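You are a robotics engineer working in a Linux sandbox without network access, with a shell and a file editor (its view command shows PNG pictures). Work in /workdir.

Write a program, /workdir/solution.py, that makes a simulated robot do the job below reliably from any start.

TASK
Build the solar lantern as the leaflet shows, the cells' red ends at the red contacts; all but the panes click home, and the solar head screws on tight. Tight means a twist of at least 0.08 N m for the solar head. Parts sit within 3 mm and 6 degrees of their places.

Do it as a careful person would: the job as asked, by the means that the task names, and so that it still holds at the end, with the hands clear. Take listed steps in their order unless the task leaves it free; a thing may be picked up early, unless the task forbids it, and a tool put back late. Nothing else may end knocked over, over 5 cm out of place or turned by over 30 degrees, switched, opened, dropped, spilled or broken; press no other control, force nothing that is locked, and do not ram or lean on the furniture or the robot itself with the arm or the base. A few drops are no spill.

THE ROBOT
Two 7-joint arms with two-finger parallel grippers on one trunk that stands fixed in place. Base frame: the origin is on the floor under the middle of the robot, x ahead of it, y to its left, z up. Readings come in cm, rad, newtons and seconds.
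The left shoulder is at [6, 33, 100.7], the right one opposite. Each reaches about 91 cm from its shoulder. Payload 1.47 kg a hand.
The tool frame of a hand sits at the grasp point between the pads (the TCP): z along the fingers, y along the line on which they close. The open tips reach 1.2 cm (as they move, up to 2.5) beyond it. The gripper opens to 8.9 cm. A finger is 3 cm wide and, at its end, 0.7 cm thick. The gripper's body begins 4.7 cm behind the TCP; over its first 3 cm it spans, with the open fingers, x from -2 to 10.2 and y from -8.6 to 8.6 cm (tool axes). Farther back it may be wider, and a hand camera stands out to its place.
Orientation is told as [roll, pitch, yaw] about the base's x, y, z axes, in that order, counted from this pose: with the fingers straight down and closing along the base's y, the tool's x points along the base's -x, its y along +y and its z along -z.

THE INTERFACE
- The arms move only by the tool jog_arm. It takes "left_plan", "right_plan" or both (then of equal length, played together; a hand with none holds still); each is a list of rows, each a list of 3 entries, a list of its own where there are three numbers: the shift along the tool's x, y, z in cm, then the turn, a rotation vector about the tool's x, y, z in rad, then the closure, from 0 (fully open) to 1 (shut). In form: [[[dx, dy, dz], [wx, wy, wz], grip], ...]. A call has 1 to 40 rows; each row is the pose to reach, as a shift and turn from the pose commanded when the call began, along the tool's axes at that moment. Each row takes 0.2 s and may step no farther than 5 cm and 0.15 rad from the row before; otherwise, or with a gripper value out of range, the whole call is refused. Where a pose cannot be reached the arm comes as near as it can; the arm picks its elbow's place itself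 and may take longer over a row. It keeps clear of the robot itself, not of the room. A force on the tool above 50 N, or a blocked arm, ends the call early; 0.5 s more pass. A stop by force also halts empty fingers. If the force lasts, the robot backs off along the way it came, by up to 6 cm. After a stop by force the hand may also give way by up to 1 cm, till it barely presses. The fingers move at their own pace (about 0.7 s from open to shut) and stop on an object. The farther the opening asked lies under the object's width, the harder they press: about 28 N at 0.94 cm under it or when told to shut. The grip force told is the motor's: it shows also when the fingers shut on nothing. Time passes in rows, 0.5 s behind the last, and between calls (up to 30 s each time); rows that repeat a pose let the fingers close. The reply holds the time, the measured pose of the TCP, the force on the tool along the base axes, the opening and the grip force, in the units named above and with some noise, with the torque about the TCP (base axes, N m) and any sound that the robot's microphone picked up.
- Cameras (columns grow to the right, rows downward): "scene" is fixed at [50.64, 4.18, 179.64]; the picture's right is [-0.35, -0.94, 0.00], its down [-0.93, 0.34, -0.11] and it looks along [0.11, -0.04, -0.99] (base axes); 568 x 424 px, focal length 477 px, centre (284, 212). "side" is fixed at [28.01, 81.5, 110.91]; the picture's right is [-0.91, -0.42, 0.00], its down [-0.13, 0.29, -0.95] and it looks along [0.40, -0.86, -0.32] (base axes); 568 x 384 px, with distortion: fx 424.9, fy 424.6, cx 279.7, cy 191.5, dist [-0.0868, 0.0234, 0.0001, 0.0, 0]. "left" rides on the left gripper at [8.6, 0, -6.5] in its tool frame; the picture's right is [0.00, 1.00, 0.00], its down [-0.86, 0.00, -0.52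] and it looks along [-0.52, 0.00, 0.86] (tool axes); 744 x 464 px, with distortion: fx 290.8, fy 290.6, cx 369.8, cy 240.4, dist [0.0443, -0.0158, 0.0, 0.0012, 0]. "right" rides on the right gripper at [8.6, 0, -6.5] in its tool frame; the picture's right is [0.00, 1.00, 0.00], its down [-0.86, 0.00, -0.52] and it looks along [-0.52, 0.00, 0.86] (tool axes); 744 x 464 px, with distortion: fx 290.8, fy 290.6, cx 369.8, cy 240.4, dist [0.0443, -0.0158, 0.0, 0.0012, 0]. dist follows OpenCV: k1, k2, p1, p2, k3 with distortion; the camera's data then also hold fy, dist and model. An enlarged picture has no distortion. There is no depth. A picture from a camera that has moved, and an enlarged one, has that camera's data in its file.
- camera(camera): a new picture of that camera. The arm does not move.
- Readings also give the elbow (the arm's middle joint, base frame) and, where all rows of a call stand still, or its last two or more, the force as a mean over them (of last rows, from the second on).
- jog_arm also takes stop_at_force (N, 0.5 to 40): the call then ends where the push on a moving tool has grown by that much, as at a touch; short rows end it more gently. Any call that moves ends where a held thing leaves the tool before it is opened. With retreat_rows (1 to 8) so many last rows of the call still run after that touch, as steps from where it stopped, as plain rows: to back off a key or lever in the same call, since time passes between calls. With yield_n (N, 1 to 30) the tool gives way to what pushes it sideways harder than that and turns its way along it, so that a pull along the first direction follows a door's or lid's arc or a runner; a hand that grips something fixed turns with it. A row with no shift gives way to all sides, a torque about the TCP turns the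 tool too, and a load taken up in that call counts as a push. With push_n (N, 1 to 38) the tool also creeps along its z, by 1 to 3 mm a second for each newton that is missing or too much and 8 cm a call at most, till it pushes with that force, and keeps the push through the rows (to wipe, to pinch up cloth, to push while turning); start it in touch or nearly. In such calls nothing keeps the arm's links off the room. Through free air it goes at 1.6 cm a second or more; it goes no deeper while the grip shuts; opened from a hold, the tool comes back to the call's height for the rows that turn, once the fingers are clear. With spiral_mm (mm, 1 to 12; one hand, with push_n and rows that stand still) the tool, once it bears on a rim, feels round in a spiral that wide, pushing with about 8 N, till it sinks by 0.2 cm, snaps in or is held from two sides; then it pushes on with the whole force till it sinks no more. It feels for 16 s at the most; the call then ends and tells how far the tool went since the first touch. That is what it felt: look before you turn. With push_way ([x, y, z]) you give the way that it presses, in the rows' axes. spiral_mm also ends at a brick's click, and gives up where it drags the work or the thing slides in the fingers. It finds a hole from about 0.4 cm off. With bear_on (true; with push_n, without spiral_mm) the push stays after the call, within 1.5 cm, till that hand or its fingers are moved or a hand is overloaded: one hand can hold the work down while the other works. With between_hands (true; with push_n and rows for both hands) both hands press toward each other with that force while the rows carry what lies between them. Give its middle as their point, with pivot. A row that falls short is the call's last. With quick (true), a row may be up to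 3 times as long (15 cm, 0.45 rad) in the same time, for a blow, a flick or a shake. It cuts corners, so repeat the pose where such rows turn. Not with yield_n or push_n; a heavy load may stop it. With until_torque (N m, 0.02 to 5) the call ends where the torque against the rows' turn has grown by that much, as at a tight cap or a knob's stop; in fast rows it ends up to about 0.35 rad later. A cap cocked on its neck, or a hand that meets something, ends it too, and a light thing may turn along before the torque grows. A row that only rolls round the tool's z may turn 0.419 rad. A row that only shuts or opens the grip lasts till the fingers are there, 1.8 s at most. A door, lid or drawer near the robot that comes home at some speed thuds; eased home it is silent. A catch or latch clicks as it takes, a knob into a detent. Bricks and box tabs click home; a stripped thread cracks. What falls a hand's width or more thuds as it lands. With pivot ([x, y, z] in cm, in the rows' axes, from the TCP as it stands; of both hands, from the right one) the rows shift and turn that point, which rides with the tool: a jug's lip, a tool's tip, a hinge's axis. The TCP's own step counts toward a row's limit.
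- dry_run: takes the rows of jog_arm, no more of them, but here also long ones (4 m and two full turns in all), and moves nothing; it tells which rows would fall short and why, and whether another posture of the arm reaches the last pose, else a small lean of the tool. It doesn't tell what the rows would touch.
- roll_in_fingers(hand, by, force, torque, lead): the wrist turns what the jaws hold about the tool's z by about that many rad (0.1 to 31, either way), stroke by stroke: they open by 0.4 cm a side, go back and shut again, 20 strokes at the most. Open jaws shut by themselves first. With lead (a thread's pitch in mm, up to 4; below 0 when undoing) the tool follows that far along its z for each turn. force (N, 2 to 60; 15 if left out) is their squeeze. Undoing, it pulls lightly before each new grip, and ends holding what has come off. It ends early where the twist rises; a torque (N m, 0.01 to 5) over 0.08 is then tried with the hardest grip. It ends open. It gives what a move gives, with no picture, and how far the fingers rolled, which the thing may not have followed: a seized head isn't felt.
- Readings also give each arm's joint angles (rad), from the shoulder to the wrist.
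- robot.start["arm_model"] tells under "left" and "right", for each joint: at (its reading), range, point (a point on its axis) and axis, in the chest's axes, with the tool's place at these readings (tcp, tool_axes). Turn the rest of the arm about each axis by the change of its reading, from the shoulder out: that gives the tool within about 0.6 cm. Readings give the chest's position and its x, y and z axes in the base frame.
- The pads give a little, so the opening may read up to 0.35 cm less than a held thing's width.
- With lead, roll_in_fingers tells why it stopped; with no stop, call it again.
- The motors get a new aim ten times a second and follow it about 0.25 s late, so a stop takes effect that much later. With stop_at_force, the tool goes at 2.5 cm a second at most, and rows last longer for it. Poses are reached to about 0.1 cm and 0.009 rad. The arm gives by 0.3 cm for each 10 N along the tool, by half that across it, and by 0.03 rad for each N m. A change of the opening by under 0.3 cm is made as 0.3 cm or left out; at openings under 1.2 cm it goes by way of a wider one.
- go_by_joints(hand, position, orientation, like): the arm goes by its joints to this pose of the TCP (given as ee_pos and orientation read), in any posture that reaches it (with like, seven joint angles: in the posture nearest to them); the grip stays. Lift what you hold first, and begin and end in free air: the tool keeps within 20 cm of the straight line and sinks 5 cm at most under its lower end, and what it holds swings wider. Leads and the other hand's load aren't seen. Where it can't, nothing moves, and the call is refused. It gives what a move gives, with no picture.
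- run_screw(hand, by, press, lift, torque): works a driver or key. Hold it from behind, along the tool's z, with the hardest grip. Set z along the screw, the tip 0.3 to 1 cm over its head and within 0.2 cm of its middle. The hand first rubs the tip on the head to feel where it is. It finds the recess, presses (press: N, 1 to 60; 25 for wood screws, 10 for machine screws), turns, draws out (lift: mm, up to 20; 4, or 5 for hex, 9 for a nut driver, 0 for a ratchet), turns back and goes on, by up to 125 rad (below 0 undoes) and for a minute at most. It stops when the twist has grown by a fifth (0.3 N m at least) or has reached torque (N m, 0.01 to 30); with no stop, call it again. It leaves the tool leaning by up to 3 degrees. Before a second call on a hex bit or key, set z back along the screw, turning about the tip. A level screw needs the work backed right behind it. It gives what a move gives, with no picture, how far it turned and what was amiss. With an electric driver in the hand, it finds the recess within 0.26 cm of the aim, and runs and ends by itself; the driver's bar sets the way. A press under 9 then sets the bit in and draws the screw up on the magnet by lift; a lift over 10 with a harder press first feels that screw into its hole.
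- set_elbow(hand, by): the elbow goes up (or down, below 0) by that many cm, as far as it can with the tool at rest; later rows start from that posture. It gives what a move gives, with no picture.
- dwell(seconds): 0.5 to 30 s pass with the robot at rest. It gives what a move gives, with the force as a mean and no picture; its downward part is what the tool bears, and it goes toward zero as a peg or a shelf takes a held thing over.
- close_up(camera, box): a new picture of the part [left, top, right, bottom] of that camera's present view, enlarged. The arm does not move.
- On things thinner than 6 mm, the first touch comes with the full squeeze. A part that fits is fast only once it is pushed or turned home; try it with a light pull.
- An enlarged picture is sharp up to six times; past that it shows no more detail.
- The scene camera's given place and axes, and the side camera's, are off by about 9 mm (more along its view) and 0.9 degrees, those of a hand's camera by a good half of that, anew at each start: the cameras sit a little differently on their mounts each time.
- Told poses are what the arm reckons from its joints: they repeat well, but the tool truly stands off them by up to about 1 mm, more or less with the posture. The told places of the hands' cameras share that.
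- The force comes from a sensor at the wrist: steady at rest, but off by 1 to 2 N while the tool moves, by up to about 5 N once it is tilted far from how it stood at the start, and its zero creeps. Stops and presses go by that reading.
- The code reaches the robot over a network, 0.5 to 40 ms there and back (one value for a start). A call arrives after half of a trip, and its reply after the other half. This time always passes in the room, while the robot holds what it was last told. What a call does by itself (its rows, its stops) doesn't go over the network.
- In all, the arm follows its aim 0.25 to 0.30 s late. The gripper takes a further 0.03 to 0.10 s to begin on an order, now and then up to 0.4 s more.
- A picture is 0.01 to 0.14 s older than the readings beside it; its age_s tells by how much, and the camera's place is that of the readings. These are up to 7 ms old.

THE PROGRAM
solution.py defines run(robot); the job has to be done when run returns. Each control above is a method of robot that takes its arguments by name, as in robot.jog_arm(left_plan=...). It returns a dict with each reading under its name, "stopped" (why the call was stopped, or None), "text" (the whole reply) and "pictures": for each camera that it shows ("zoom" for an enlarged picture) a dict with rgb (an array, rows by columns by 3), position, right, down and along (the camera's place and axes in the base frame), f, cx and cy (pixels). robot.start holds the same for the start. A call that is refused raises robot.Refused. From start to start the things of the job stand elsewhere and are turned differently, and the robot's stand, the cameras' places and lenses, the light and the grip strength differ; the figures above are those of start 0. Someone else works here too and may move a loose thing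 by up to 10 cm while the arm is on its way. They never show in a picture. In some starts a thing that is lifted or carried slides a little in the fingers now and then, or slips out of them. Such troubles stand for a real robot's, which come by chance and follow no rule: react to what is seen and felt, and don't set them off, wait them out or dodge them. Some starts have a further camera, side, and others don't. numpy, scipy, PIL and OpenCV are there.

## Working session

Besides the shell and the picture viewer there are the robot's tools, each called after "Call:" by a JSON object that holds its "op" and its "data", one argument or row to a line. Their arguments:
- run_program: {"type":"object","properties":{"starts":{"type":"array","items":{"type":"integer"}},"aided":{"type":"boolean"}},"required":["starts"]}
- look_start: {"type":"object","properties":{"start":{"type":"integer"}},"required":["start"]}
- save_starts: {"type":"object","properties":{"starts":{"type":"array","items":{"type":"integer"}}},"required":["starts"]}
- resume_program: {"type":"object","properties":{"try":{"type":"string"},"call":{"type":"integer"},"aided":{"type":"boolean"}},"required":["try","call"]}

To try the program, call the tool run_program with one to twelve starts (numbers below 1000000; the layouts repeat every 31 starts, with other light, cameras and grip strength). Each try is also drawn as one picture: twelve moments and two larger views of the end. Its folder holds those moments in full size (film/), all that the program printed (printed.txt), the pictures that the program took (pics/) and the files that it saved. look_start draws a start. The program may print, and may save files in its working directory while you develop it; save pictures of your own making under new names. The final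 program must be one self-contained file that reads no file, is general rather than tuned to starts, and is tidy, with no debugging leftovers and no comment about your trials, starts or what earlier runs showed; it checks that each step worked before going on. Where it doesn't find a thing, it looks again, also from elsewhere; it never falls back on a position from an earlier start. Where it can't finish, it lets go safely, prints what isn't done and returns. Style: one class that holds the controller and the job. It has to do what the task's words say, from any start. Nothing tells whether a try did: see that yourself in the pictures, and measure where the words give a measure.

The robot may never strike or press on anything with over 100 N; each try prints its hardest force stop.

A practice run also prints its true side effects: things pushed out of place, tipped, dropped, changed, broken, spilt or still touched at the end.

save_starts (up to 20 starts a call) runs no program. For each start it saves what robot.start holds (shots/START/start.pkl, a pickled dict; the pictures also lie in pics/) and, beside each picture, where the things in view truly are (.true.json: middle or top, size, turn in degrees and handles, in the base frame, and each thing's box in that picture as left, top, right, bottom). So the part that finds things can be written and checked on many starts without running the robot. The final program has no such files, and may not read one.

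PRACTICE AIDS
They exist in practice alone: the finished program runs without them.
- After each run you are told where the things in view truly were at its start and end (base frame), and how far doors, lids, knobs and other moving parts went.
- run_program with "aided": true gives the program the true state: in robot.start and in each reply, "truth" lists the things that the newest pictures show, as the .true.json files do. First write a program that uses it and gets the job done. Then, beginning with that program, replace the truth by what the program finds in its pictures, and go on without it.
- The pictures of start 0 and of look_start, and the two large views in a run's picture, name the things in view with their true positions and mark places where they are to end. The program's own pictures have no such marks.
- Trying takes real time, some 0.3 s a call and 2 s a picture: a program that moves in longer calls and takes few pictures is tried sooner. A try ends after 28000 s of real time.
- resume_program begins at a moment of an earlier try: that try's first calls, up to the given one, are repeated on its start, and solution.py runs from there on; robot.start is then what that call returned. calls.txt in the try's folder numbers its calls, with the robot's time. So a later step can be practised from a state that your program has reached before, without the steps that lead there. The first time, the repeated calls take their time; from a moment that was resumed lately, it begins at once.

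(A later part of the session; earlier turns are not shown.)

```bash
cd /workdir; cat src/a_geom.py src/b_models.py
```

```text
"""Builds the solar lantern: cells, cover, candle, posts, panes, roof, solar head.

Lengths are in cm and angles in rad; a pose is a 4 x 4 matrix. Each part has a wire model that is
fitted to the edges in the hand cameras' pictures: before it is taken, while it is held and once it is in place.
"""
import contextlib
import dataclasses
import functools
import itertools
import math
import re
from types import SimpleNamespace

import cv2
import numpy as np
from scipy import ndimage, optimize, spatial
from scipy.spatial.transform import Rotation

PI = math.pi
CUBE = np.array(list(itertools.product((-1, 1), repeat=3)))


# ------------------------------------------------------------------ poses

def shift(x=0.0, y=0.0, z=0.0):
    pose = np.eye(4)
    pose[:3, 3] = x, y, z
    return pose


def turn(x=0.0, y=0.0, z=0.0):
    pose = np.eye(4)
    pose[:3, :3] = cv2.Rodrigues(np.array([x, y, z], float))[0]
    return pose


def step(six):
    """The pose of a shift and a rotation vector."""
    return shift(*six[:3]) @ turn(*six[3:])


def six_of(pose):
    return np.r_[pose[:3, 3], Rotation.from_matrix(pose[:3, :3]).as_rotvec()]


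def inverse(pose):
    return np.linalg.inv(pose)


def carry(pose, points):
    return np.asarray(points, float) @ pose[:3, :3].T + pose[:3, 3]


def heading(pose, axis=0):
    return math.atan2(pose[1, axis], pose[0, axis])


def lean(tool):
    """How far the tool is from pointing straight down."""
    return math.acos(np.clip(-tool[2, 2], -1, 1))


def wrap(angle, period=2 * PI):
    return (angle + period / 2) % period - period / 2


def unit(vectors):
    return vectors / np.maximum(np.linalg.norm(vectors, axis=-1, keepdims=True), 1e-9)


# ------------------------------------------------------------------ wire models

def block(rings, x=0.0, y=0.0):
    """Corners of a convex solid with rectangular rings (half x, half y, z) round (x, y)."""
    return np.array([(x + i * a, y + j * b, z) for a, b, z in rings for i, j in ((1, 1), (-1, 1), (-1, -1), (1, -1))])


def box(half_x, half_y, bottom, top, x=0.0, y=0.0):
    return block([(half_x, half_y, bottom), (half_x, half_y, top)], x, y)


def lathe(rings, sides=40):
    """Corners of a convex solid with round rings (radius, z)."""
    angles = np.arange(sides) * 2 * PI / sides
    return np.array([(r * math.cos(a), r * math.sin(a), z) for r, z in rings for a in angles])


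def planes_of(corners):
    planes = spatial.ConvexHull(corners).equations
    return planes[np.unique(planes.round(4) + 0.0, axis=0, return_index=True)[1]]


def inside(solids, points, margin=0.0):
    hit = np.zeros(len(points), bool)
    for planes in solids:
        hit |= (points @ planes[:, :3].T + planes[:, 3]).max(1) < margin
    return hit


def wire_model(solids, lines=(), clear=(), spacing=0.2):
    """Points along the edges of a union of convex solids, along lines drawn on it and round its clear solids.

    Each edge point is a row: place, direction, and the normals of the two faces that meet there.
    """
    hulls = [planes_of(corners) for corners in solids]

    def along(start, end, first, second):
        count = max(1, round(np.linalg.norm(end - start) / spacing))
        return [np.r_[start + (end - start) * (k + 0.5) / count, unit(end - start), first, second] for k in range(count)]

    rows = []
    for corners in [*solids, *clear]:
        planes = planes_of(corners)
        touching = np.abs(corners @ planes[:, :3].T + planes[:, 3]) < 1e-4
        for i, j in np.argwhere(np.triu(touching.T.astype(int) @ touching, 1) >= 2):
            ends = corners[touching[:, i] & touching[:, j]]
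            rows += along(ends[0], ends[-1], planes[i, :3], planes[j, :3])
    rows = np.array(rows)
    across = np.cross(rows[:, 3:6], rows[:, 6:9])
    filled = sum(inside(hulls, rows[:, :3] + 0.02 * (math.cos(a) * rows[:, 6:9] + math.sin(a) * across), 1e-5).astype(int)
                 for a in (np.arange(16) + 0.5) * PI / 8)
    rounded = (rows[:, 6:9] * rows[:, 9:12]).sum(1) > 0.985
    keep = (filled < 16) & ((filled != 8) | rounded)
    drawn = [row for loop in lines for a, b in zip(loop[:-1], loop[1:]) for row in along(a, b, np.zeros(3), np.zeros(3))]
    return SimpleNamespace(edges=np.vstack([rows[keep]] + drawn), rounded=np.r_[rounded[keep], np.zeros(len(drawn), bool)],
                           solids=hulls, pieces=list(solids), corners=np.vstack([*solids, *clear]))


def assembled(members):
    """One wire model of several, each with its pose."""
    edges = [np.hstack([carry(pose, model.edges[:, :3])] + [model.edges[:, k:k + 3] @ pose[:3, :3].T for k in (3, 6, 9)])
             for model, pose in members]
    return SimpleNamespace(edges=np.vstack(edges), rounded=np.concatenate([model.rounded for model, _ in members]),
                           solids=[planes @ inverse(pose) for model, pose in members for planes in model.solids],
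                           pieces=[carry(pose, piece) for model, pose in members for piece in model.pieces],
                           corners=np.vstack([carry(pose, model.corners) for model, pose in members]))


def closed(points):
    return np.vstack([points, points[:1]])


def hidden(solids, points, eye):
    """Which points lie behind the solids, seen from the eye."""
    covered = np.zeros(len(points), bool)
    start = points + 0.04 * unit(eye - points)
    for planes in solids:
        near = start @ planes[:, :3].T + planes[:, 3] + 0.004
        far = planes[:, :3] @ eye + planes[:, 3] + 0.004
        with np.errstate(divide='ignore', invalid='ignore'):
            crossing = near / (near - far)
        enters = np.where(near > 0, np.where(far > 0, 2.0, crossing), 0.0).max(1)
        leaves = np.where((near <= 0) & (far > 0), crossing, 1.0).min(1)
        covered |= enters < leaves
    return covered


# ------------------------------------------------------------------ fitting a model to a picture

def project(view, points):
    """Pixels and depths of points in the base frame."""
    local = carry(inverse(view.pose), points)
    depth = np.maximum(local[..., 2], 0.5)
    return view.centre + view.focal * local[..., :2] / depth[..., None], depth


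def on_level(view, pixels, z):
    """Where the rays through the pixels meet a level plane."""
    slopes = (np.asarray(pixels, float) - view.centre) / view.focal
    rays = np.concatenate([slopes, np.ones_like(slopes[..., :1])], -1) @ view.pose[:3, :3].T
    return view.pose[:3, 3] + rays * (z - view.pose[2, 3]) / np.minimum(rays[..., 2:], -1e-3)


def seen_edges(view, model, pose, blockers=()):
    """The edge points of the model that the picture shows; blockers are pairs of solids and their pose."""
    eye = carry(inverse(pose), view.pose[:3, 3])
    edges = model.edges
    first, second = (((eye - edges[:, :3]) * edges[:, k:k + 3]).sum(1) >= 0 for k in (6, 9))
    edges = edges[np.where(model.rounded, first != second, first | second)]
    pixels, depth = project(view, carry(pose, edges[:, :3]))
    edges = edges[(pixels > 3).all(1) & (pixels < np.array(view.image.shape[1::-1]) - 4).all(1) & (depth > 1)]
    for solids, place in [(model.solids, pose), *blockers]:
        back = inverse(place)
        edges = edges[~hidden(solids, carry(back @ pose, edges[:, :3]), carry(back, view.pose[:3, 3]))]
    return edges


def edge_profiles(view, edges, pose, reach):
    """For each edge point: the contrast across the edge, within reach pixels of it, how far a small step of the
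    model moves the edge there, and the pixels to a cm."""
    pixels, depth = project(view, carry(pose, edges[:, :3]))
    tangent = unit(project(view, carry(pose, edges[:, :3] + 0.01 * edges[:, 3:6]))[0] - pixels)
    normal = tangent[:, ::-1] * (1, -1)
    slopes = np.stack([((project(view, carry(pose @ step(e * 1e-4), edges[:, :3]))[0] - pixels) * normal).sum(1) / 1e-4
                       for e in np.eye(6)], 1)
    grid = (pixels[:, None] + np.arange(-reach - 1, reach + 2)[:, None] * normal[:, None]).astype(np.float32)
    colours = sum(cv2.remap(view.image, grid + (k * tangent[:, None]).astype(np.float32), None, cv2.INTER_LINEAR,
                            borderMode=cv2.BORDER_REPLICATE) for k in (-3, -1.5, 0, 1.5, 3)) / 5
    change = np.sqrt(((colours[:, 2:] - colours[:, :-2]) ** 2).mean(2))
    level = colours[:, 1:-1].mean(2)
    return change, 1.5 + 0.035 * level, slopes, view.focal / depth


def rough_fit(view, model, pose, spread, blockers=()):
    """The pose within the spread (a step in the model's axes) under whose edges the picture has most contrast."""
    spread = np.asarray(spread, float)
    trials = np.random.default_rng(0).uniform(-1, 1, (2500, 6))
    trials[0] = 0
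    for share in (1.0, 0.4, 0.16):
        edges = seen_edges(view, model, pose, blockers)
        if len(edges) < 12:
            break
        edges = edges[::1 + len(edges) // 500]
        slopes = edge_profiles(view, edges, pose, 1)[2]
        span = np.abs(slopes) @ spread * share
        reach = int(min(np.percentile(span, 90), 150)) + 3
        change, faint, slopes, _ = edge_profiles(view, edges, pose, reach)
        strength = change ** 2 / (change ** 2 + (1.5 * faint) ** 2)
        blur = max(1.0, np.median(span) / 14)
        strength = ndimage.gaussian_filter1d(ndimage.maximum_filter1d(strength, 2 * int(blur) - 1, axis=1), blur, axis=1)
        offsets = np.clip(np.rint(trials * spread * share @ slopes.T).astype(int) + reach, 0, 2 * reach)
        scores = strength[np.arange(len(edges)), offsets].mean(1)
        pose = pose @ step(trials[scores.argmax()] * spread * share)
    return pose


def edge_errors(view, edges, pose, tolerance):
    """How far (pixels) the picture's edge lies from each edge point, with weights, slopes and pixels to a cm."""
    scale = view.focal / project(view, carry(pose, edges[:, :3]))[1]
    width = np.maximum(tolerance * scale, 0.9)
    reach = int(2.5 * width.max()) + 2
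    change, faint, slopes, scale = edge_profiles(view, edges, pose, reach)
    left, middle, right = change[:, :-2], change[:, 1:-1], change[:, 2:]
    clear = middle ** 2 / (middle ** 2 + faint[:, 1:-1] ** 2)
    place = np.arange(1 - reach, reach) + 0.5 * (right - left) / np.maximum(2 * middle - left - right, 1e-3)
    merit = np.where((middle > left) & (middle >= right), clear ** 2 * np.exp(-0.5 * (place / width[:, None]) ** 2), 0)
    rows, best = np.arange(len(edges)), merit.argmax(1)
    return np.where(merit[rows, best] > 0, place[rows, best], 0), merit[rows, best], slopes, scale


def fine_fit(views, model, pose, prior, sigma, blockers=()):
    """Least squares on the edges in some pictures, with a prior pose and its sigmas in the model's axes.

    Gives the pose and the share of the model's visible edges that the pictures bear out.
    """
    stiffness = 1 / np.asarray(sigma, float) ** 2
    support = 0.0
    for k, tolerance in enumerate((0.1, 0.07, 0.05, 0.035, 0.025, 0.02, 0.02, 0.02)):
        if k % 3 == 0:
            shown = [seen_edges(view, model, pose, [*blockers, *view.blockers]) for view in views]
        parts = [edge_errors(view, edges, pose, tolerance) for view, edges in zip(views, shown) if len(edges)]
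        if sum(len(part[0]) for part in parts) < 12:
            return pose, 0.0
        errors, merit, slopes, scale = (np.concatenate(column) for column in zip(*parts))
        weights = merit / (1.5 ** 2 + (0.04 * scale) ** 2)
        normal = (slopes.T * weights) @ slopes + np.diag(stiffness)
        pose = pose @ step(np.linalg.solve(normal, (slopes.T * weights) @ errors + stiffness * six_of(inverse(pose) @ prior)))
        support = float((merit > 0.3).mean())
    return pose, support


def refit(views, model, pose, frame, spread, blockers=()):
    """The pose of a model that may have moved by the spread (a step in the frame's axes), and its support."""
    local = inverse(frame) @ pose
    model = assembled([(model, local)])
    near, near_support = fine_fit(views, model, frame, frame, spread, blockers)
    rough = rough_fit(views[-1], model, frame, spread, [*blockers, *views[-1].blockers])
    far, far_support = fine_fit(views, model, rough, frame, spread, blockers)
    return (far @ local, far_support) if far_support > near_support + 0.02 else (near @ local, near_support)


# ------------------------------------------------------------------ clearance

def cuboid(x, y, z):
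    """A box between the given limits, as the matrix that maps the cube from -1 to 1 onto it."""
    limits = np.array([x, y, z], float)
    return shift(*limits.mean(1)) @ np.diag([*np.ptp(limits, axis=1) / 2, 1])


def bounds(boxes):
    half = np.abs(boxes[..., :3, :3]).sum(-1)
    return boxes[..., :3, 3] - half, boxes[..., :3, 3] + half


def clearance(first, second, most=3.0):
    """The narrowest gap between two sets of boxes; below 0 where they overlap."""
    (low, high), (other_low, other_high) = bounds(first), bounds(second)
    i, j = np.nonzero((np.maximum(low[:, None] - other_high, other_low - high[:, None]) < most).all(2))
    if not len(i):
        return most
    sides = np.concatenate([first[i, :3, :3], second[j, :3, :3]], 2).transpose(0, 2, 1)
    ways = unit(np.concatenate([sides, np.cross(sides[:, :3, None], sides[:, None, 3:]).reshape(-1, 9, 3) + 1e-6], 1))
    apart = np.abs(ways @ (first[i, :3, 3:] - second[j, :3, 3:]))[..., 0] - np.abs(ways @ sides.transpose(0, 2, 1)).sum(2)
    return min(float(apart.max(1).min()), most)


def distance_from(boxes, spots):
    """How far each spot (x, y) is from the nearest of the boxes, seen from above."""
    nearest = np.full(len(spots), np.inf)
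    for each in boxes:
        sides = each[:2, :3]
        first = unit(sides[:, np.linalg.norm(sides, axis=0).argmax()])
        ways = np.array([first, first[::-1] * (1, -1)])
        beyond = np.abs((spots - each[:2, 3]) @ ways.T) - np.abs(ways @ sides).sum(1)
        nearest = np.minimum(nearest, np.linalg.norm(np.maximum(beyond, 0), axis=1))
    return nearest


# ------------------------------------------------------------------ the parts

DECK = 3.6
UPRIGHT = np.eye(4)
LYING = turn(y=PI / 2)


def base_model():
    """The base: its foot on z = 0, the red contacts on +x."""
    solids = [block([(6.4, 6.4, 0), (6.4, 6.4, 0.78), (5.68, 5.68, 1.24)]), box(3.83, 3.83, 0, 1.6)]
    for k in range(4):
        solids += [carry(turn(z=k * PI / 2), wall) for wall in (box(0.885, 4.05, 0, DECK, 4.715), box(0.225, 5.6, 0, DECK, 5.375))]
    for side in (1, -1):
        solids.append(box(0.205, 3.83, 1.6, 3.27, side * 3.625))
        for bay in (1.6, -1.6):
            solids.append(box(0.36, 0.66, 1.6, 2.8, side * 2.98, bay))
            solids += [box(0.19, 0.15, 1.6, 2.32, side * 2.1, bay + y) for y in (0.9, -0.9)]
    return wire_model(solids)


def post_model():
    """A tenon, and on it a core with four ribs that leave grooves for the panes."""
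    solids = [block([(0.36, 0.36, 0), (0.5, 0.5, 0.25), (0.5, 0.5, 1.6)]),
              block([(0.4, 0.4, 1.6), (0.4, 0.4, 11.78), (0.28, 0.28, 12.1)])]
    solids += [block([(0.295, 0.295, 1.6), (0.295, 0.295, 11.77), (0.16, 0.16, 12.09)], x, y)
               for x in (0.505, -0.505) for y in (0.505, -0.505)]
    return wire_model(solids)


def pane_model():
    """Dark bars in a clear sheet."""
    bars = [box(3.68, 0.17, low, high) for low, high in ((0.3, 0.8), (4.95, 5.25), (9.4, 9.9))] + [box(0.15, 0.17, 0.8, 9.4)]
    return wire_model(bars, clear=[block([(3.84, 0.15, 0), (4.1, 0.15, 0.26), (4.1, 0.15, 9.94), (3.84, 0.15, 10.2)])])


def fixture_model(half_x, half_y, height, slots, slot_size):
    """A wooden block with slots in its top."""
    return wire_model([box(half_x, half_y, 0, height)], [closed(block([(*slot_size, height + 0.002)], *slot[:2, 3])) for slot in slots])


def pinch(z, width, ways, deep, tilt, y=0.0, first=0.0, cost=0.0, floor=0.25, drop=0.0):
    """A way to hold a part: the point between the pads and the part's width there.

    It can be taken in so many directions round its z, from the first on. The tips go deep past that point, but keep
    floor over the table. At the seat the tool may lean by tilt, and it lets go drop over it.
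    """
    return SimpleNamespace(point=(0, y, z), width=width, angles=first + np.arange(ways) * 2 * PI / ways, deep=deep, tilt=tilt,
                           cost=cost, floor=floor, drop=drop)


def describe(name, model, colour, turns, marks=(), rests=(UPRIGHT,), slots=(), **handling):
    """A kind of thing.

    It looks the same after so many turns about its z (0: it is round). marks are a colour and the solid that has it;
    rests are the ways that it lies on a table, the usual one first. A fixture holds parts in its slots. A part has
    pinches; it waits lead over its seat, and bears snap over it before it clicks home.
    """
    return SimpleNamespace(name=name, model=model, colour=colour, turns=turns, rests=rests, slots=slots,
                           box=cuboid(*np.c_[model.corners.min(0), model.corners.max(0)]),
                           marks=[(mark, planes_of(solid)) for mark, solid in marks], **handling)


BY_FACES = pinch(8.7, 0.34, 2, 1.4, 0.45)
BY_EDGES = [pinch(z, 8.2, 2, 0.22, 1.6, first=PI / 2, cost=5, floor=-0.08, drop=4.0) for z in (1.0, 5.1, 9.2)]
BASE = describe('base', base_model(), 'dark', 4, [('other', box(3.8, 3.8, 0, 4))],
                pinches=[pinch(2.9, 1.77, 2, 1.0, 0.8, y) for y in (4.715, -4.715)])
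CELL = describe('cell', wire_model([lathe([(0.65, -2.5), (0.7, -2.45), (0.7, 2.35), (0.65, 2.4)])], lines=[closed(lathe([(0.702, 1.2)]))]),
                'green', 0, [('red', box(1, 1, 1.2, 3))], [LYING], pinches=[pinch(0, 1.4, 2, 0.42, 0.1)], lead=2.8, snap=0.5)
COVER = describe('battery cover', wire_model([block([(3.65, 3.65, 0), (3.75, 3.75, 0.1), (3.75, 3.75, 0.3)]),
                                              lathe([(1.1, 0.3), (1.1, 1.75), (0.95, 1.9)])]), 'white', 4,
                 pinches=[pinch(1.2, 2.2, 16, 0.65, 0.3)], lead=1.4, snap=0.25)
CANDLE = describe('candle', wire_model([lathe([(1.7, 0), (1.7, 4.8), (1.5, 5.0)]), lathe([(0.19, 5.0), (0.55, 5.7), (0.1, 7.1)])]),
                  'white', 0, [('warm', box(1, 1, 5.05, 8))], [LYING, UPRIGHT],
                  pinches=[pinch(3.0, 3.4, 32, 1.4, 0.85)] + [pinch(z, 3.4, 32, 0.7, 0.85, cost=3) for z in (1.2, 3.8)], lead=2.5, snap=1.0)
POST = describe('post', post_model(), 'dark', 4, rests=[LYING], lead=2.3, snap=0.7,
                pinches=[pinch(z, 1.6, 4, 1.2, 0.85, cost=10.6 - z) for z in (10.6, 8.0, 5.5, 3.0)] +
                [pinch(12.0, 1.6, 4, 0.5, 0.85, cost=8), pinch(0.3, 1.0, 4, 0.5, -1, cost=9)])
PANE = describe('pane', pane_model(), 'dark', 2, rests=[turn(x=PI / 2)], pinches=[BY_FACES, *BY_EDGES], lead=11.3, snap=0)
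ROOF = describe('roof', wire_model([block([(6, 6, 0), (6, 6, 1.25), (2.3, 2.3, 3.8)]), lathe([(2, 3.8), (2, 5.83), (1.85, 6)])]),
                'dark', 4, pinches=[pinch(5.0, 4.0, 12, 0.9, 0.2)], lead=1.9, snap=0.6)
HEAD = describe('solar head', wire_model([lathe([(2.7, 0), (2.7, 2), (2.5, 2.2)])]), 'warm', 0, [('blue', lathe([(1.9, 1.5), (1.9, 3)]))],
                pinches=[pinch(1.2, 5.4, 16, 0.85, 0.0)], lead=2.7, snap=0.9)
REST = describe('cell rest', wire_model([box(3.6, 4.2, 0, 0.8)]), 'warm', 2, [('any', box(2.8, 3.1, 0, 1))])
POST_SLOTS = [shift(x, 0, 0.6) for x in (-7.2, -2.4, 2.4, 7.2)]
PANE_SLOTS = [shift(0, y, 0.5) for y in (-6.6, -2.2, 2.2, 6.6)]
HOLDER = describe('post holder', fixture_model(10, 2.8, 2.2, POST_SLOTS, (0.57, 0.57)), 'warm', 2, slots=POST_SLOTS, holds=POST)
RACK = describe('pane rack', fixture_model(5.45, 8.91, 2.57, PANE_SLOTS, (4.24, 0.22)), 'warm', 2, slots=PANE_SLOTS, holds=PANE)

PASSED = {'cell': ('base', 'cell'), 'candle': ('battery cover',), 'solar head': ('roof',)}
STEPS = [(CELL, [shift(0, y, 2.3) @ LYING for y in (1.6, -1.6)]),
         (COVER, [shift(z=3.28)]),
         (CANDLE, [shift(z=3.58)]),
         (POST, [turn(z=k * PI / 2) @ shift(4.6, 4.6, 2.0) for k in range(4)]),
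         (PANE, [turn(z=k * PI / 2) @ shift(0, 4.6, DECK) for k in range(4)]),
         (ROOF, [shift(z=13.1)]),
         (HEAD, [shift(z=17.9)])]
```

```bash
cd /workdir; cat src/b_robot.py src/b_search.py
```

```text
# ------------------------------------------------------------------ the hand

HANDS = ('left', 'right')
OTHER = {'left': 'right', 'right': 'left'}
DOWN = np.diag([-1.0, 1.0, -1.0, 1.0])
MOUNT = shift(8.64, 0, -6.5) @ turn(y=-0.5434) @ turn(z=PI / 2)
PARK = {hand: shift(37, y, 113) @ turn(z=PI) @ DOWN for hand, y in zip(HANDS, (45, -34))}
WORKSPACE = ((28, -55), (98, 52))
TILTS = (0, 0.1, -0.1, 0.2, -0.2, 0.3, -0.3, 0.45, -0.45, 0.6, -0.6, 0.785, -0.785)
WIDEST = 8.88
HOVER = 4.0
RELEASE = 0.6
ATTEMPTS = 6
NUDGED = (0.6, 0.6, 0.08, 0.003, 0.003, 0.06)
TURNED = (1.0, 1.0, 0.05, 0.002, 0.002, 0.45)


def tip_depth(opening):
    """How far the finger tips reach beyond the TCP."""
    return math.sqrt(5.5 ** 2 - (opening / 2 - 0.9) ** 2) - 2.955


def finger_solids(opening, margin):
    """The fingers as the hand's camera sees them."""
    tip, inner = tip_depth(opening), opening / 2
    solids = []
    for side in (1, -1):
        solids += [box(1.6 + margin, 0.36 + margin / 2, tip - 4.0, tip + margin, 0, side * (inner + 0.36 + margin / 2)),
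                   box(0.8 + margin, 0.35 + margin, tip - 4.0, tip - 0.8 + margin, 0, side * (inner + 1.05)),
                   box(1.5 + margin, 1.5 + margin, tip - 8.0, tip - 3.9 + margin, 0, side * (inner + 1.5))]
    return solids


@functools.lru_cache(64)
def hand_boxes(opening):
    """Boxes round the fingers, their links, the gripper's body, its camera and the last joint."""
    tip, inner = tip_depth(opening), opening / 2
    fingers = [cuboid((-half, half), (side * inner, side * (inner + thick)), (tip - far, tip - near)) for side in (1, -1)
               for half, thick, near, far in ((1.6, 0.72, 0, 4), (0.8, 1.4, 0.8, 4), (1.5, 2.4, 3.7, 5.2), (1.5, 3.5, 5.2, 6.4),
                                              (1.5, 4.4, 6.4, 10))]
    return np.array(fingers + [cuboid((-2.4, 2.9), (-5, 5), (-12, -4.6)), cuboid((-5.5, 0), (-3.5, 3.5), (-12, -8.2)),
                               cuboid((7, 10.8), (-1.5, 1.5), (-10, -6.2)), cuboid((2.9, 8), (-1, 1), (-14, -8.5)),
                               cuboid((-4.7, 4.7), (-4.7, 6.2), (-30, -12))])


def limb(start, end, axis, sideways):
    """A box round a link of the arm, which reaches sideways along its joint's axis."""
    along = unit(end - start - axis * (axis @ (end - start)))
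    frame = shift(*start)
    frame[:3, :3] = np.c_[along, axis, np.cross(along, axis)]
    return frame @ cuboid((-4.5, np.linalg.norm(end - start) + 4.5), (-sideways, 5), (-4.5, 4.5))


def grips(kind, pose, table):
    """The tool's poses, in the part's frame, that hold a part which lies so; each with its pinch."""
    down = -pose[2, :3]
    for hold in kind.pinches:
        for angle, tilt in itertools.product(hold.angles, TILTS[:1] if hold.drop else TILTS):
            closing = turn(z=angle)[:3, 1]
            slope = abs(closing @ down)
            room = carry(pose, hold.point)[2] - table - hold.floor - slope * (hold.width / 2 + 1.1) * (not hold.drop)
            room = room if kind in (POST, PANE, CANDLE) else min(room, hold.deep)
            if slope < 0.4 and room > 0.2:
                along, deep = unit(down - closing * (closing @ down)), min(hold.deep, room)
                frame = shift(*hold.point)
                frame[:3, :3] = np.c_[np.cross(closing, along), closing, along]
                share = min(1.0, room / (deep * math.cos(tilt) + 1.6 * abs(math.sin(tilt))))
                yield frame @ turn(y=tilt) @ shift(1.6 * (1 - share) * np.sign(tilt), 0, share * deep - tip_depth(hold.width)), hold


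# ------------------------------------------------------------------ finding things by their colours

COLOURS = ('dark', 'white', 'warm', 'red', 'green', 'blue')


def ramp(values, low, high):
    return np.clip((values - low) / (high - low), 0, 1)


def sample(view, layers, points):
    """The layers' values at points in the base frame, and whether the picture shows these points."""
    columns, rows = np.moveaxis(np.rint(project(view, points)[0]).astype(int), -1, 0)
    height, width = view.open.shape
    shown = (columns >= 0) & (columns < width) & (rows >= 0) & (rows < height)
    columns, rows = columns * shown, rows * shown
    return layers[rows, columns], shown & view.open[rows, columns]


def colour_layers(view, table):
    """How much each pixel has of each of the COLOURS, measured against the grey of the table round it."""
    red, green, blue = np.moveaxis(np.log(view.image + 4), 2, 0)
    tints = np.dstack([(red + green + blue) / 3, red - blue, green - (red + blue) / 2])
    values, shown = sample(view, tints, np.mgrid[45:75, -45:50, 0:1].reshape(3, -1).T + (0, 0, table))
    level, warm, green = np.moveaxis(tints - np.median(values[shown] if shown.sum() > 100 else tints.reshape(-1, 3), axis=0), 2, 0)
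    grey = 1 - ramp(np.abs(warm) + np.abs(green), 0.2, 0.4)
    plain = np.where((np.abs(level) < 0.35) & (grey > 0.9), level, 0)[::8, ::8]
    level = level - cv2.resize(ndimage.median_filter(plain, 21), level.shape[::-1])
    return np.dstack([ramp(-level, 0.2, 0.55) * grey, ramp(level, -0.05, 0.35) * grey, ramp(warm, 0.2, 0.5), ramp(warm / 2 - green, 0.25, 0.6),
                      ramp(green - np.abs(warm) / 2, 0.1, 0.4), ramp(-warm, 0.08, 0.28)]).astype(np.float32)


def masked(view, things, margin):
    """The view without what lies within margin pixels of the things: pairs of a convex solid's corners and its pose."""
    mask = np.ones(view.image.shape[:2], np.uint8)
    for corners, pose in things:
        pixels, depth = project(view, carry(pose, corners))
        if depth.min() > 0.5 or margin:
            cv2.fillConvexPoly(mask, cv2.convexHull(pixels.round().astype(np.int32)), 0)
    return SimpleNamespace(**{**vars(view), 'open': view.open & (ndimage.minimum_filter(mask, 2 * margin + 1) > 0)})


def make_view(picture, hand, told, mount_error, opening, table):
    """A picture with its camera's pose, its colours, and what the fingers hide of it."""
    tool, fingers = told @ inverse(MOUNT), finger_solids(opening, 0.08)
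    image = cv2.GaussianBlur(picture['rgb'].astype(np.float32), (0, 0), 0.7)
    view = SimpleNamespace(hand=hand, told=told, pose=told @ mount_error, focal=picture['f'], centre=np.array([picture['cx'], picture['cy']]),
                           image=image, open=np.ones(image.shape[:2], bool), blockers=[([planes_of(solid) for solid in fingers], tool)])
    view = masked(view, [(solid, tool) for solid in fingers], 4)
    view.colours = colour_layers(view, table)
    return view


def resting(kind, rest):
    """The pose of a thing that lies so on z = 0, its middle over the origin."""
    corners = carry(rest, kind.model.corners)
    low, high = corners.min(0), corners.max(0)
    return shift(*-(low + high)[:2] / 2, -low[2]) @ rest


def probes(kind, lie):
    """Points on a thing that lies so, with the weights of the colours expected there.

    They come in fours: one for each of its two colours, and two beside it, where its main colour should have ended.
    """
    corners = carry(lie, kind.model.corners)
    pitch, floor = max(np.ptp(corners, axis=0).max() / 45, 0.15), corners[:, 2].min()
    low, high = corners.min(0) - (3, 3, 0), corners.max(0) + (3, 3, 0)
    grid = np.stack(np.meshgrid(*(np.arange(a + pitch / 2, b, pitch) for a, b in zip(low, high)), indexing='ij'), -1)
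    full = inside(kind.model.solids, carry(inverse(lie), grid.reshape(-1, 3)), pitch / 4).reshape(grid.shape[:3])
    covered = full.any(2)
    distance, nearest = ndimage.distance_transform_edt(~covered, return_indices=True)
    height = np.where(full, grid[..., 2] - floor, 0).max(2)[tuple(nearest)]
    top = np.dstack([grid[:, :, 0, :2], floor + np.where(covered, height, height / 2)])
    beyond = distance - np.clip(0.4 * height / pitch, 2.5, 1.6 / pitch + 1)
    names = np.where(covered, kind.colour, np.where((beyond > 0) & (beyond < 2), 'other', 'any')).astype(object)
    for colour, planes in kind.marks:
        names[covered & inside([planes], carry(inverse(lie), top.reshape(-1, 3))).reshape(covered.shape)] = colour
    colours = sorted(set(names.ravel()) - {'any', 'other'})
    four = colours + [kind.colour] * (2 - len(colours)) + ['other'] * 2
    random = np.random.default_rng(0)
    points = np.stack([random.choice(top[names == name], 24) for name in four], 1).reshape(-1, 3)
    weights = [np.equal(COLOURS, kind.colour if name == 'other' else name) for name in four]
    return points, np.tile(weights, (24, 1)).astype(np.float32)


def likeness(views, points, weights):
    """For each point: how much it has of the colours, weighted, as a mean over the pictures that show it."""
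    total, count = 0.0, 0
    for view in views:
        values, shown = sample(view, view.colours, points)
        total, count = total + (values * weights).sum(-1) * shown, count + shown
    return total / np.maximum(count, 1)


def resemblance(views, trials, points, weights):
    """How like a thing the pictures are at each trial (x, y, yaw) of its probes: 1 at best."""
    scores = []
    for batch in np.array_split(trials, 1 + len(trials) * len(points) // 50000):
        flat = (batch[:, :1] + 1j * batch[:, 1:2]) + np.exp(1j * batch[:, 2:]) * (points[:, 0] + 1j * points[:, 1])
        values = likeness(views, np.dstack([flat.real, flat.imag, np.broadcast_to(points[:, 2], flat.shape)]), weights)
        fours = values.reshape(len(batch), len(points) // 4, 4).mean(1)
        scores.append(np.sort(fours[:, :2]) @ (0.7, 0.3) - fours[:, 2:].mean(1))
    return np.concatenate(scores)


def likely_poses(views, kind, lie, region, taken, count=4):
    """The poses in a region (two corners), outside the boxes taken, at which the colours are most like the thing's; with their scores."""
    points, weights = probes(kind, lie)
    width, length = np.sort(np.ptp(carry(lie, kind.model.corners), axis=0)[:2])
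    pitch = float(np.clip(width / 7, 0.5, 1.0))
    period = 2 * PI / (kind.turns or 12) if abs(lie[2, 2]) > 0.9 else 2 * PI
    spots = np.mgrid[region[0][0]:region[1][0]:pitch, region[0][1]:region[1][1]:pitch].reshape(2, -1).T
    spots = spots[distance_from(taken, spots) > 0]
    yaws = np.arange(0, period, min(2 * pitch / length, 0.3))
    trials = np.c_[np.repeat(spots, len(yaws), axis=0), np.tile(yaws, len(spots))]
    for many in (4, 12, 32, 96):
        scores = resemblance(views, trials, points[:many], weights[:many])
        best = np.argsort(-scores)[:max(len(trials) // 6, 2000)]
        trials, scores = trials[best], scores[best]
    found = []
    while len(trials) and len(found) < count and scores[0] > max(0.15, found[0][0] / 2 if found else 0):
        found.append((float(scores[0]), shift(*trials[0, :2]) @ turn(z=trials[0, 2]) @ lie))
        apart = np.linalg.norm(trials[:, :2] - trials[0, :2], axis=1) > max(width / 2, 2.0)
        trials, scores = trials[apart], scores[apart]
    return found


def over_table(view, beyond, table):
    """The view without what is seen against the boxes beyond the table's edges."""
    height, width = view.open.shape
    spots = on_level(view, np.mgrid[:width:4, :height:4].T.reshape(-1, 2), table)[:, :2]
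    mask = (distance_from(beyond, spots) > 0).reshape(math.ceil(height / 4), -1)
    return SimpleNamespace(**{**vars(view), 'open': view.open & mask.repeat(4, 0).repeat(4, 1)[:height, :width]})


def colour_grid(views, colour, others, points):
    """How well the pictures agree that the points have a colour which none of the other things explains; -1 within these."""
    alike = [(piece, other.pose) for other in others if other.kind.colour == colour for piece in other.kind.model.pieces]
    total, count = 0.0, 0
    for view in views:
        values, shown = sample(masked(view, alike, 1), view.colours[..., COLOURS.index(colour)], points)
        total, count = total + values * shown, count + shown
    grid = (total / np.maximum(count, 2.3)) ** 2
    for other in others:
        near = (np.abs(carry(inverse(other.pose @ other.kind.box), points[grid > 0.1])) < 1).all(1)
        cells = tuple(np.argwhere(grid > 0.1)[near].T)
        grid[cells] = np.where(inside(other.kind.model.solids, carry(inverse(other.pose), points[cells])), -1, grid[cells])
    return grid


def body_probes(kind, random):
    """Points in a thing with their colours, and points round it."""
    model = kind.model
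    low, high = model.corners.min(0) - 1.3, model.corners.max(0) + 1.3
    points, hull = random.uniform(low, high, (60000, 3)), [planes_of(model.corners)]
    around = points[inside(hull, points, 1.3) & ~inside(hull, points, 0.7)]
    within = points[inside(model.solids, points, -0.1)]
    reach = np.linalg.norm(within - (low + high) / 2, axis=1) ** 2
    within = random.choice(within, 96, p=reach / reach.sum())
    colours = np.full(len(within), kind.colour, object)
    for colour, planes in kind.marks:
        colours[inside([planes], within)] = colour
    return within, colours, random.choice(around, 96)


def tumbled_poses(views, kind, others, middle):
    """The poses, turned any way, round a point on the table in which a thing best fills the space that has its colours.

    With them comes a function that tells how well it does so in a given pose.
    """
    random, pitch, shape = np.random.default_rng(0), 0.4, (110, 110, 66)
    corner = middle - pitch * np.array([55, 55, 2])
    cells = corner + pitch * np.moveaxis(np.indices(shape, np.float32), 0, -1)
    within, colours, around = body_probes(kind, random)
    names, layer = np.unique([*colours, kind.colour], return_inverse=True)
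    sharp = np.array([colour_grid(views, name, others, cells) for name in names])
    sharp[..., :2] = -1
    soft = ndimage.gaussian_filter(np.where(sharp < 0, sharp, ndimage.maximum_filter(sharp, (1, 3, 3, 3))), (0, 1, 1, 1))
    centre = within.mean(0)

    def score(grids, rotations, places, many):
        points = np.r_[within[:many], around[:many // 2]] - centre
        index = np.clip(np.rint((points @ rotations.transpose(0, 2, 1) + places[:, None] - corner) / pitch).astype(int), 0, np.array(shape) - 1)
        values = grids[(np.r_[layer[:many], [layer[-1]] * (many // 2)], *np.moveaxis(index, 2, 0))]
        return values[:, :many].mean(1) - 0.5 * np.maximum(values[:, many:], 0).mean(1)

    turns = Rotation.random(200000, random_state=0)
    turns = turns[turns.apply((0, 0, 1))[:, 2] > (0.5 if kind.rests[0] is UPRIGHT else -0.5)][:48000]
    rotations, weights = turns.as_matrix(), np.maximum(sharp[layer[-1]], 1e-3).ravel() ** 3
    places = random.choice(cells.reshape(-1, 3), len(turns), p=weights / weights.sum()) - turns.apply(random.choice(within, len(turns)) - centre)
    scores = score(soft, rotations, places, 24)
    for grids, keep, many, size in ((soft, 1200, 32, 1.0), (soft, 500, 48, 0.6), (sharp, 250, 96, 0.3), (sharp, 120, 96, 0.15)):
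        best = np.argsort(-scores)[:keep]
        rotations, places = rotations[best], places[best]
        scores = score(grids, rotations, places, many)
        for _ in range(50):
            twist = random.normal(0, size / np.linalg.norm(within - centre, axis=1).mean(), (keep, 3))
            trial = Rotation.from_rotvec(twist).as_matrix() @ rotations, places + random.normal(0, size / 2, (keep, 3))
            trial_scores = score(grids, *trial, many)
            better = trial_scores > scores
            rotations[better], places[better], scores[better] = trial[0][better], trial[1][better], trial_scores[better]
    found = []
    for k in np.argsort(-scores):
        pose = shift(*places[k] - rotations[k] @ centre)
        pose[:3, :3] = rotations[k]
        outline = spatial.KDTree(carry(pose, kind.model.edges[:, :3]))
        if len(found) < 8 and all(outline.query(carry(other, kind.model.edges[::7, :3]))[0].mean() > 0.25 for other in found):
            found.append(pose)
    sharp = np.maximum(sharp, 0)
    return found, lambda pose: float(score(sharp, pose[None, :3, :3], carry(pose, [centre]), 96)[0])


def straight_edge(views, frame, reach, length):
    """The frame moved along its x, by reach at most, and turned a little, onto an edge that is darker on its -x side."""
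    offsets, slopes, along = np.meshgrid(np.arange(0, reach, 0.3), np.linspace(-0.1, 0.1, 11), np.linspace(-length, length, 30) / 2,
                                         indexing='ij')
    total, count = 0.0, 0
    for view in views:
        logs = np.log(view.image.mean(2) + 4)
        (outer, first), (inner, second) = (
            sample(view, logs, carry(frame, np.stack([offsets + slopes * along + side, along, 0 * along], -1))) for side in (-0.5, 0.5))
        total, count = total + (inner - outer) * (first & second), count + (first & second)
    contrast = np.clip(total / np.maximum(count, 1), -0.1, 0.3).mean(2)
    best = np.unravel_index((ndimage.gaussian_filter(contrast, 1) * (1 - 3 * np.abs(slopes[..., 0]))).argmax(), contrast.shape)
    return frame @ shift(offsets[best][0]) @ turn(z=-slopes[best][0])


def leaflet_foot(views, table):
    """The middle of the leaflet's lower edge, x pointing away from the robot: blank paper with two dark pictures rises behind it."""
    blank = np.array([-19.5, -17.5, -15.5, -5, -3, 3, 4.5, 16, 18, 19.5])
    marks = ([(1.2, y, 2.1, 'white', 1) for y in blank] + [(2.5, y, 4.3, 'white', 1) for y in blank] +
             [(x, y, 0, 'white', -1) for x in (-1, -2.5) for y in blank] +
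             [(x, side * y, x * 1.73, 'dark', 1) for x in (1.4, 2.6) for y in (8.8, 11.8) for side in (1, -1)])
    poses = [shift(x, y, table) @ turn(z=yaw) for x in np.arange(60, 106) for y in range(-26, 27, 2) for yaw in np.arange(-0.4, 0.41, 0.05)]
    points = np.array([(*mark[:3], 1) for mark in marks]) @ np.array(poses).transpose(0, 2, 1)
    weights = np.array([np.equal(COLOURS, colour) * sign for *_, colour, sign in marks])
    return poses[likeness(views, points[..., :3], weights).sum(1).argmax()]


def room_layout(views, table):
    """A frame on the table's front edge, x pointing inland, and boxes round what the arms keep away from.

    These are the wall along the table's right edge, the leaflet, which leans back, and the table's far left corner,
    where things lie that are no part of the job.
    """
    front = straight_edge(views, shift(22, 5, table), 38, 70)
    right = straight_edge([view for view in views if view.hand == 'right'], shift(65, -68, table) @ turn(z=PI / 2), 28, 35)
    wall = carry(inverse(front), right[:3, 3])[1]
    return front, [right @ cuboid((-20, -0.9), (-80, 80), (-70, 90)),
                   leaflet_foot(views, table) @ shift(-1.5) @ turn(y=PI / 6) @ cuboid((0, 6), (-22.5, 22.5), (0, 32)),
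                   front @ cuboid((27, 90), (wall + 102, wall + 200), (0, 7.9))]


def toward_contacts(view, pose):
    """The base's pose, turned by quarters till its x points to the red contacts."""
    contacts = [(x, side * y, 2.8) for x in (2.7, 3.0, 3.3) for y in (1.1, 1.4, 1.8, 2.1) for side in (1, -1)]
    weights = np.tile(np.equal(COLOURS, 'red'), (len(contacts), 1))
    return max((pose @ turn(z=k * PI / 2) for k in range(4)), key=lambda turned: likeness([view], carry(turned, contacts), weights).sum())
```

```bash
cd /workdir; cat src/c_control.py
```

```text
class Mishap(Exception):
    """A step did not go as planned."""


@dataclasses.dataclass(eq=False)
class Thing:
    """Something on the table or in a hand."""
    kind: SimpleNamespace
    pose: np.ndarray
    home: 'Thing' = None  # the fixture that it came in
    stowed: bool = False  # whether it is in that fixture
    askew: bool = False  # whether it has fallen and does not rest flat on the table
    seat: np.ndarray = None  # its pose in the base, once it is built in
    grip: np.ndarray = None  # its pose in the tool, while it is held
    aim: np.ndarray = None  # the seat that it was last taken to
    hold: SimpleNamespace = None  # the pinch by which it is held


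class LanternBuilder:
    """The controller of the two arms, and the job."""

    def __init__(self, robot):
        self.robot = robot
        self.reply = robot.start
        self.closure = dict.fromkeys(HANDS, 0.0)
        self.mount_error = dict.fromkeys(HANDS, np.eye(4))
        self.pad_offsets = {hand: [0.0] for hand in HANDS}
        self.sights = []
        self.heard = ''
        self.table = 74.0
        self.front = None
        self.room = []
        self.unknown = [cuboid((25, 110), (-70, 70), (0, self.table + 15))]
        self.things = []
        self.base = None
        self.load = None
        self.lost = None
        self.active = None

    # -------------------------------------------------------------- readings

    def call(self, control, **arguments):
        try:
            self.reply = {**self.reply, **getattr(self.robot, control)(**arguments)}
        except self.robot.Refused as refusal:
            raise Mishap(str(refusal)) from refusal
        self.heard += ''.join(line for line in self.reply['text'].splitlines() if line.startswith('heard'))
        return self.reply

    def reading(self, hand, name):
        return np.array(self.reply[f'{hand}_{name}'], float)

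    def tool(self, hand):
        pose = shift(*self.reading(hand, 'ee_pos'))
        pose[:3, :3] = Rotation.from_euler('xyz', self.reading(hand, 'orientation')).as_matrix()
        return pose @ DOWN

    def opening(self, hand):
        return round(float(self.reading(hand, 'grip_width')), 2)

    def holds(self, hand):
        return self.load is not None and hand == self.active

    # -------------------------------------------------------------- kinematics

    def shoulder(self, hand):
        return np.add(self.robot.start['chest position'], self.robot.start['arm_model'][hand]['point'][0])

    def arm(self, hand, angles):
        """The tool's pose and the joints' points and axes at these joint angles."""
        model = self.robot.start['arm_model'][hand]
        rotation, origin = np.eye(3), np.array(self.robot.start['chest position'], float)
        points, axes = np.array(model['point']), unit(np.array(model['axis']))
        for k, change in enumerate(angles - np.array(model['at'])):
            joint = cv2.Rodrigues(axes[k] * change)[0]
            moved = rotation @ (points[k] - joint @ points[k])
            points[k], axes[k] = rotation @ points[k] + origin, rotation @ axes[k]
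            rotation, origin = rotation @ joint, origin + moved
        pose = shift(*(rotation @ model['tcp'] + origin))
        pose[:3, :3] = rotation @ np.array(model['tool_axes']).T
        return pose, points, axes

    def posture(self, hand, pose):
        """Joint angles for the pose with the elbow straight up, or None where the arm would be near a limit."""
        wrist = carry(pose, [0, 0, -24.7]) - self.shoulder(hand)
        if np.linalg.norm(wrist) > 73:
            return None
        angles = np.array([math.atan2(wrist[1], wrist[0]) * self.robot.start['arm_model'][hand]['axis'][0][2], 0.3, 0, 1.7, 0, 1.0, 0])
        at, _, axes = self.arm(hand, angles)
        angles[6] = heading(inverse(at) @ pose) * (axes[6] @ at[:3, 2])
        free = [0, 1, 3, 4, 5, 6]
        for _ in range(20):
            at, points, axes = self.arm(hand, angles)
            error = np.r_[(pose[:3, 3] - at[:3, 3]) / 30, cv2.Rodrigues(pose[:3, :3] @ at[:3, :3].T)[0].ravel()]
            if np.abs(error).max() < 5e-4:
                angles[6] = wrap(angles[6])
                roomy = 0.62 < angles[3] < 2.9 and 0.2 < angles[5] < 2.7 and abs(angles[4]) < 2.4 and abs(angles[6]) < 2.9
                return angles if roomy else None
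            jacobian = np.vstack([np.cross(axes, at[:3, 3] - points).T / 30, axes.T])[:, free]
            change = jacobian.T @ np.linalg.solve(jacobian @ jacobian.T + 1e-3 * np.eye(6), error)
            angles[free] += change * min(1.0, 0.5 / np.abs(change).max())
        return None

    def body(self, hand, angles, opening):
        """The tool's pose, and boxes round the hand, the forearm and the elbow."""
        pose, points, axes = self.arm(hand, angles)
        forearm, elbow = limb(points[5], points[3], axes[5], 11), limb(points[3], points[2], axes[3], 12.5)
        return pose, np.concatenate([pose @ hand_boxes(opening), [forearm, elbow]])

    def obstacles(self, hand, without=(), parked=True):
        """Boxes round the room, the things on the table and the other arm, be it parked or where it is."""
        other = OTHER[hand]
        angles = self.posture(other, PARK[other]) if parked else self.reading(other, 'joint angles')
        return np.array([*self.room, *self.unknown, *self.body(other, angles, WIDEST)[1], *self.boxes(without)])

    def boxes(self, without=()):
        return [thing.pose @ thing.kind.box for thing in self.others(without)]

    # -------------------------------------------------------------- motion

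    def jog(self, hand, steps, **options):
        """Plays steps (shift and rotation vector in the tool's axes) as rows; gives the reason of a stop, if any."""
        rows = [[list(map(float, six[:3])), list(map(float, six[3:])), self.closure[hand]] for six in steps]
        return self.call('jog_arm', **{f'{hand}_plan': rows}, **options)['stopped']

    def glide(self, hand, goal, pace=3.0, **options):
        """Goes straight to the goal, by pace cm a row at most; gives the reason of a stop, if any."""
        change = six_of(inverse(self.tool(hand)) @ goal)
        count = min(math.ceil(max(np.linalg.norm(change[:3]) / pace, np.linalg.norm(change[3:]) / 0.1, 1e-6)), 39)
        return self.jog(hand, [change * share / count for share in np.r_[np.arange(count) + 0.5, count]], **options)

    def move(self, hand, goal, pace=3.0, **options):
        stopped = self.glide(hand, goal, pace, **options)
        if stopped:
            raise Mishap(stopped)

    def rise(self, hand, height):
        self.move(hand, shift(z=height) @ self.tool(hand), 1.5)

    def swing(self, hand, pose, angles, splits=2):
        """Goes to the pose by the joints, in two halves if it is refused in one go."""
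        try:
            stopped = self.call('go_by_joints', hand=hand, position=pose[:3, 3].tolist(), like=angles.tolist(),
                                orientation=Rotation.from_matrix((pose @ DOWN)[:3, :3]).as_euler('xyz').tolist())['stopped']
        except Mishap:
            if not splits:
                raise
            self.note('split swing', self.reading(hand, 'joint angles'), angles)
            halfway = (self.reading(hand, 'joint angles') + angles) / 2
            self.swing(hand, self.arm(hand, halfway)[0], halfway, splits - 1)
            return self.swing(hand, pose, angles, splits - 1)
        if stopped:
            raise Mishap(stopped)

    def fingers(self, hand, opening):
        self.closure[hand] = float(np.clip(1 - opening / WIDEST, 0, 1))
        self.jog(hand, [np.zeros(6)] * 2)

    def route(self, hand, goal):
        """The lowest clear way to the goal: the poses after rising and before sinking, and the posture for the second."""
        opening, load = self.opening(hand), self.load if self.holds(hand) else None
        carried = np.array([load.grip @ load.kind.box] if load else np.zeros((0, 4, 4)))
        obstacles = self.obstacles(hand, [load], parked=False)
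        ends = [(self.tool(hand), self.reading(hand, 'joint angles')), (goal, self.posture(hand, goal))]
        allowance = max(0.0, 0.8 - clearance(self.body(hand, ends[0][1], opening)[1][-2:], obstacles))

        def gap(angles):
            """The least clearance; links that begin in a tight spot may stay as near as they are."""
            pose, boxes = self.body(hand, angles, opening)
            return min(clearance(np.concatenate([boxes[:-2], pose @ carried]), obstacles), clearance(boxes[-2:], obstacles) + allowance)

        def clear(first, last, margin):
            count = math.ceil(np.abs(last - first) @ (35, 35, 20, 20, 10, 12, 5) + 1e-6)
            near = gap(first) - 0.25, gap(last) - 0.25
            return all(gap(first + (last - first) * k / count) > min(margin, near[0] + 0.2 * k, near[1] + 0.2 * (count - k))
                       for k in range(1, count))

        @functools.cache
        def station(end, margin, height, pull):
            """The pose and posture over an end, drawn toward the shoulder by pull for each cm of lift; None if they are blocked."""
            pose, below = ends[end]
            lift = max(0.0, self.table + height - bounds(pose @ np.concatenate([hand_boxes(opening), carried]))[0][:, 2].min())
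            pose = shift(*unit((self.shoulder(hand) - pose[:3, 3])[:2]) * pull * lift, lift) @ pose
            angles = self.posture(hand, pose) if lift else below
            least = margin / 3 if end else min(margin / 3, gap(below) - 0.01 + (gap(below) < 0))
            return (pose, angles) if angles is not None and gap(angles) > least and clear(below, angles, 0) else None

        pulls = sorted(itertools.product((0, 0.4, 0.8, -0.4), repeat=2), key=lambda pair: np.abs(pair).sum())
        for margin, height, pair in itertools.product((1.5, 0.5), np.arange(7.5, 48, 2.5), pulls) if ends[1][1] is not None else ():
            up, over = (station(end, margin, height, pull) for end, pull in enumerate(pair))
            if up and over and clear(up[1], over[1], margin):
                return up[0], *over
        raise Mishap('there is no clear way for the arm')

    def convey(self, hand, goal):
        """Takes the hand to the goal over whatever is in the way."""
        up, over, angles = self.route(hand, goal)
        if np.linalg.norm((up - self.tool(hand))[:3, 3]) > 0.1:
            self.move(hand, up)
        self.swing(hand, over, angles)
        if np.linalg.norm((over - goal)[:3, 3]) > 0.1:
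            self.move(hand, goal, stop_at_force=8)

    def park(self, hand):
        if np.abs(self.tool(hand) - PARK[hand]).max() > 0.5:
            self.convey(hand, PARK[hand])

    def travel(self, hand, goal):
        """Parks the other hand, then takes this one to the goal."""
        self.park(OTHER[hand])
        if self.load is None:
            self.active = hand
        self.convey(hand, goal)

    # -------------------------------------------------------------- pictures

    def look(self, hand, points=None, margin=1.0):
        """A picture of the hand's camera, enlarged to the points with a margin in cm."""
        lens = self.robot.start['pictures'][hand]
        size = np.array(lens['rgb'].shape[1::-1], float)
        low, high = np.zeros(2), size
        if points is not None:
            local = carry(inverse(self.tool(hand) @ MOUNT @ self.mount_error[hand]), points)
            depth = np.maximum(local[:, 2:], 2.0)
            slopes = np.clip(np.vstack([(local[:, :2] - margin) / depth, (local[:, :2] + margin) / depth]), -1.3, 1.3)
            square = (slopes ** 2).sum(1, keepdims=True)
            pixels = slopes * (1 + lens['dist'][0] * square + lens['dist'][1] * square ** 2) * lens['f'] + (lens['cx'], lens['cy'])
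            low, high = np.clip(pixels.min(0), 0, size), np.clip(pixels.max(0), 0, size)
            span = size * np.clip(((high - low) / size).max(), 1 / 6, 1)
            low = np.clip((low + high - span) / 2, 0, size - span)
            high = low + span
        picture = self.call('close_up', camera=hand, box=[round(v) for v in (*low, *high)])['pictures']['zoom']
        opening = self.load.hold.width + 0.2 if self.holds(hand) else self.opening(hand)
        return make_view(picture, hand, self.tool(hand) @ MOUNT, self.mount_error[hand], opening, self.table)

    def viewpoint(self, hand, point, distance, ways, parked=True):
        """A pose from which the hand's camera points at the point from that far: the first of the ways (bearing,
        outward tilt and yaw of the tool) that is within reach and clear, or None."""
        obstacles = self.obstacles(hand, [self.load] if parked else [], parked)
        for bearing, tilt, yaw in ways:
            pose = turn(z=bearing) @ turn(y=-tilt) @ turn(z=yaw) @ DOWN
            pose[:3, 3] = point - carry(pose @ MOUNT, unit(np.array([0, -0.15, 1])) * distance)
            angles = self.posture(hand, pose)
            if angles is not None and clearance(self.body(hand, angles, WIDEST)[1], obstacles) > (1.5 if parked else 2.9):
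                return pose
        return None

    def bearing(self, hand, point):
        return math.atan2(*(point - self.shoulder(hand))[1::-1])

    def gaze(self, hand, point, distance, yaws):
        """Points the hand's camera at the point, with the tool as upright as the arm allows; tells whether it could."""
        pose = self.viewpoint(hand, point, distance, itertools.product([self.bearing(hand, point)], np.arange(0, 1.0, 0.15), yaws))
        if pose is not None:
            self.travel(hand, pose)
        return pose is not None

    def side_views(self, pane):
        """The picture, if it can be had, that the free hand takes of the lantern and of the face of a pane in or over it.

        The camera's pose is corrected so that the picture agrees with where the lantern is known to be.
        """
        hand, point = OTHER[self.active], pane.pose[:3, 3]
        bearings = [self.bearing(hand, point) + swing for swing in (0, 0.3, -0.3, 0.6, -0.6, 0.9, -0.9)]
        ways = [(bearing, tilt, 0) for bearing in bearings for tilt in (0.6, 0.45, 0.75) if abs(math.sin(bearing - heading(pane.pose))) > 0.55]
        if np.abs(self.tool(hand) - PARK[hand]).max() < 0.5:
            pose = self.viewpoint(hand, point, 36, ways, parked=False)
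            if pose is None:
                return []
            self.convey(hand, pose)
        view = self.look(hand, self.outline(pane, self.base), 1.5)
        view.blockers.append(([planes_of(solid) for solid in finger_solids(self.opening(self.active), 0.15)], self.tool(self.active)))
        seen = self.fit(view, self.base, [0.4, 0.4, 0.4, 0.004, 0.004, 0.004])
        if seen is None:
            return []
        view.pose = self.base.pose @ inverse(seen) @ view.pose
        return [view]
```

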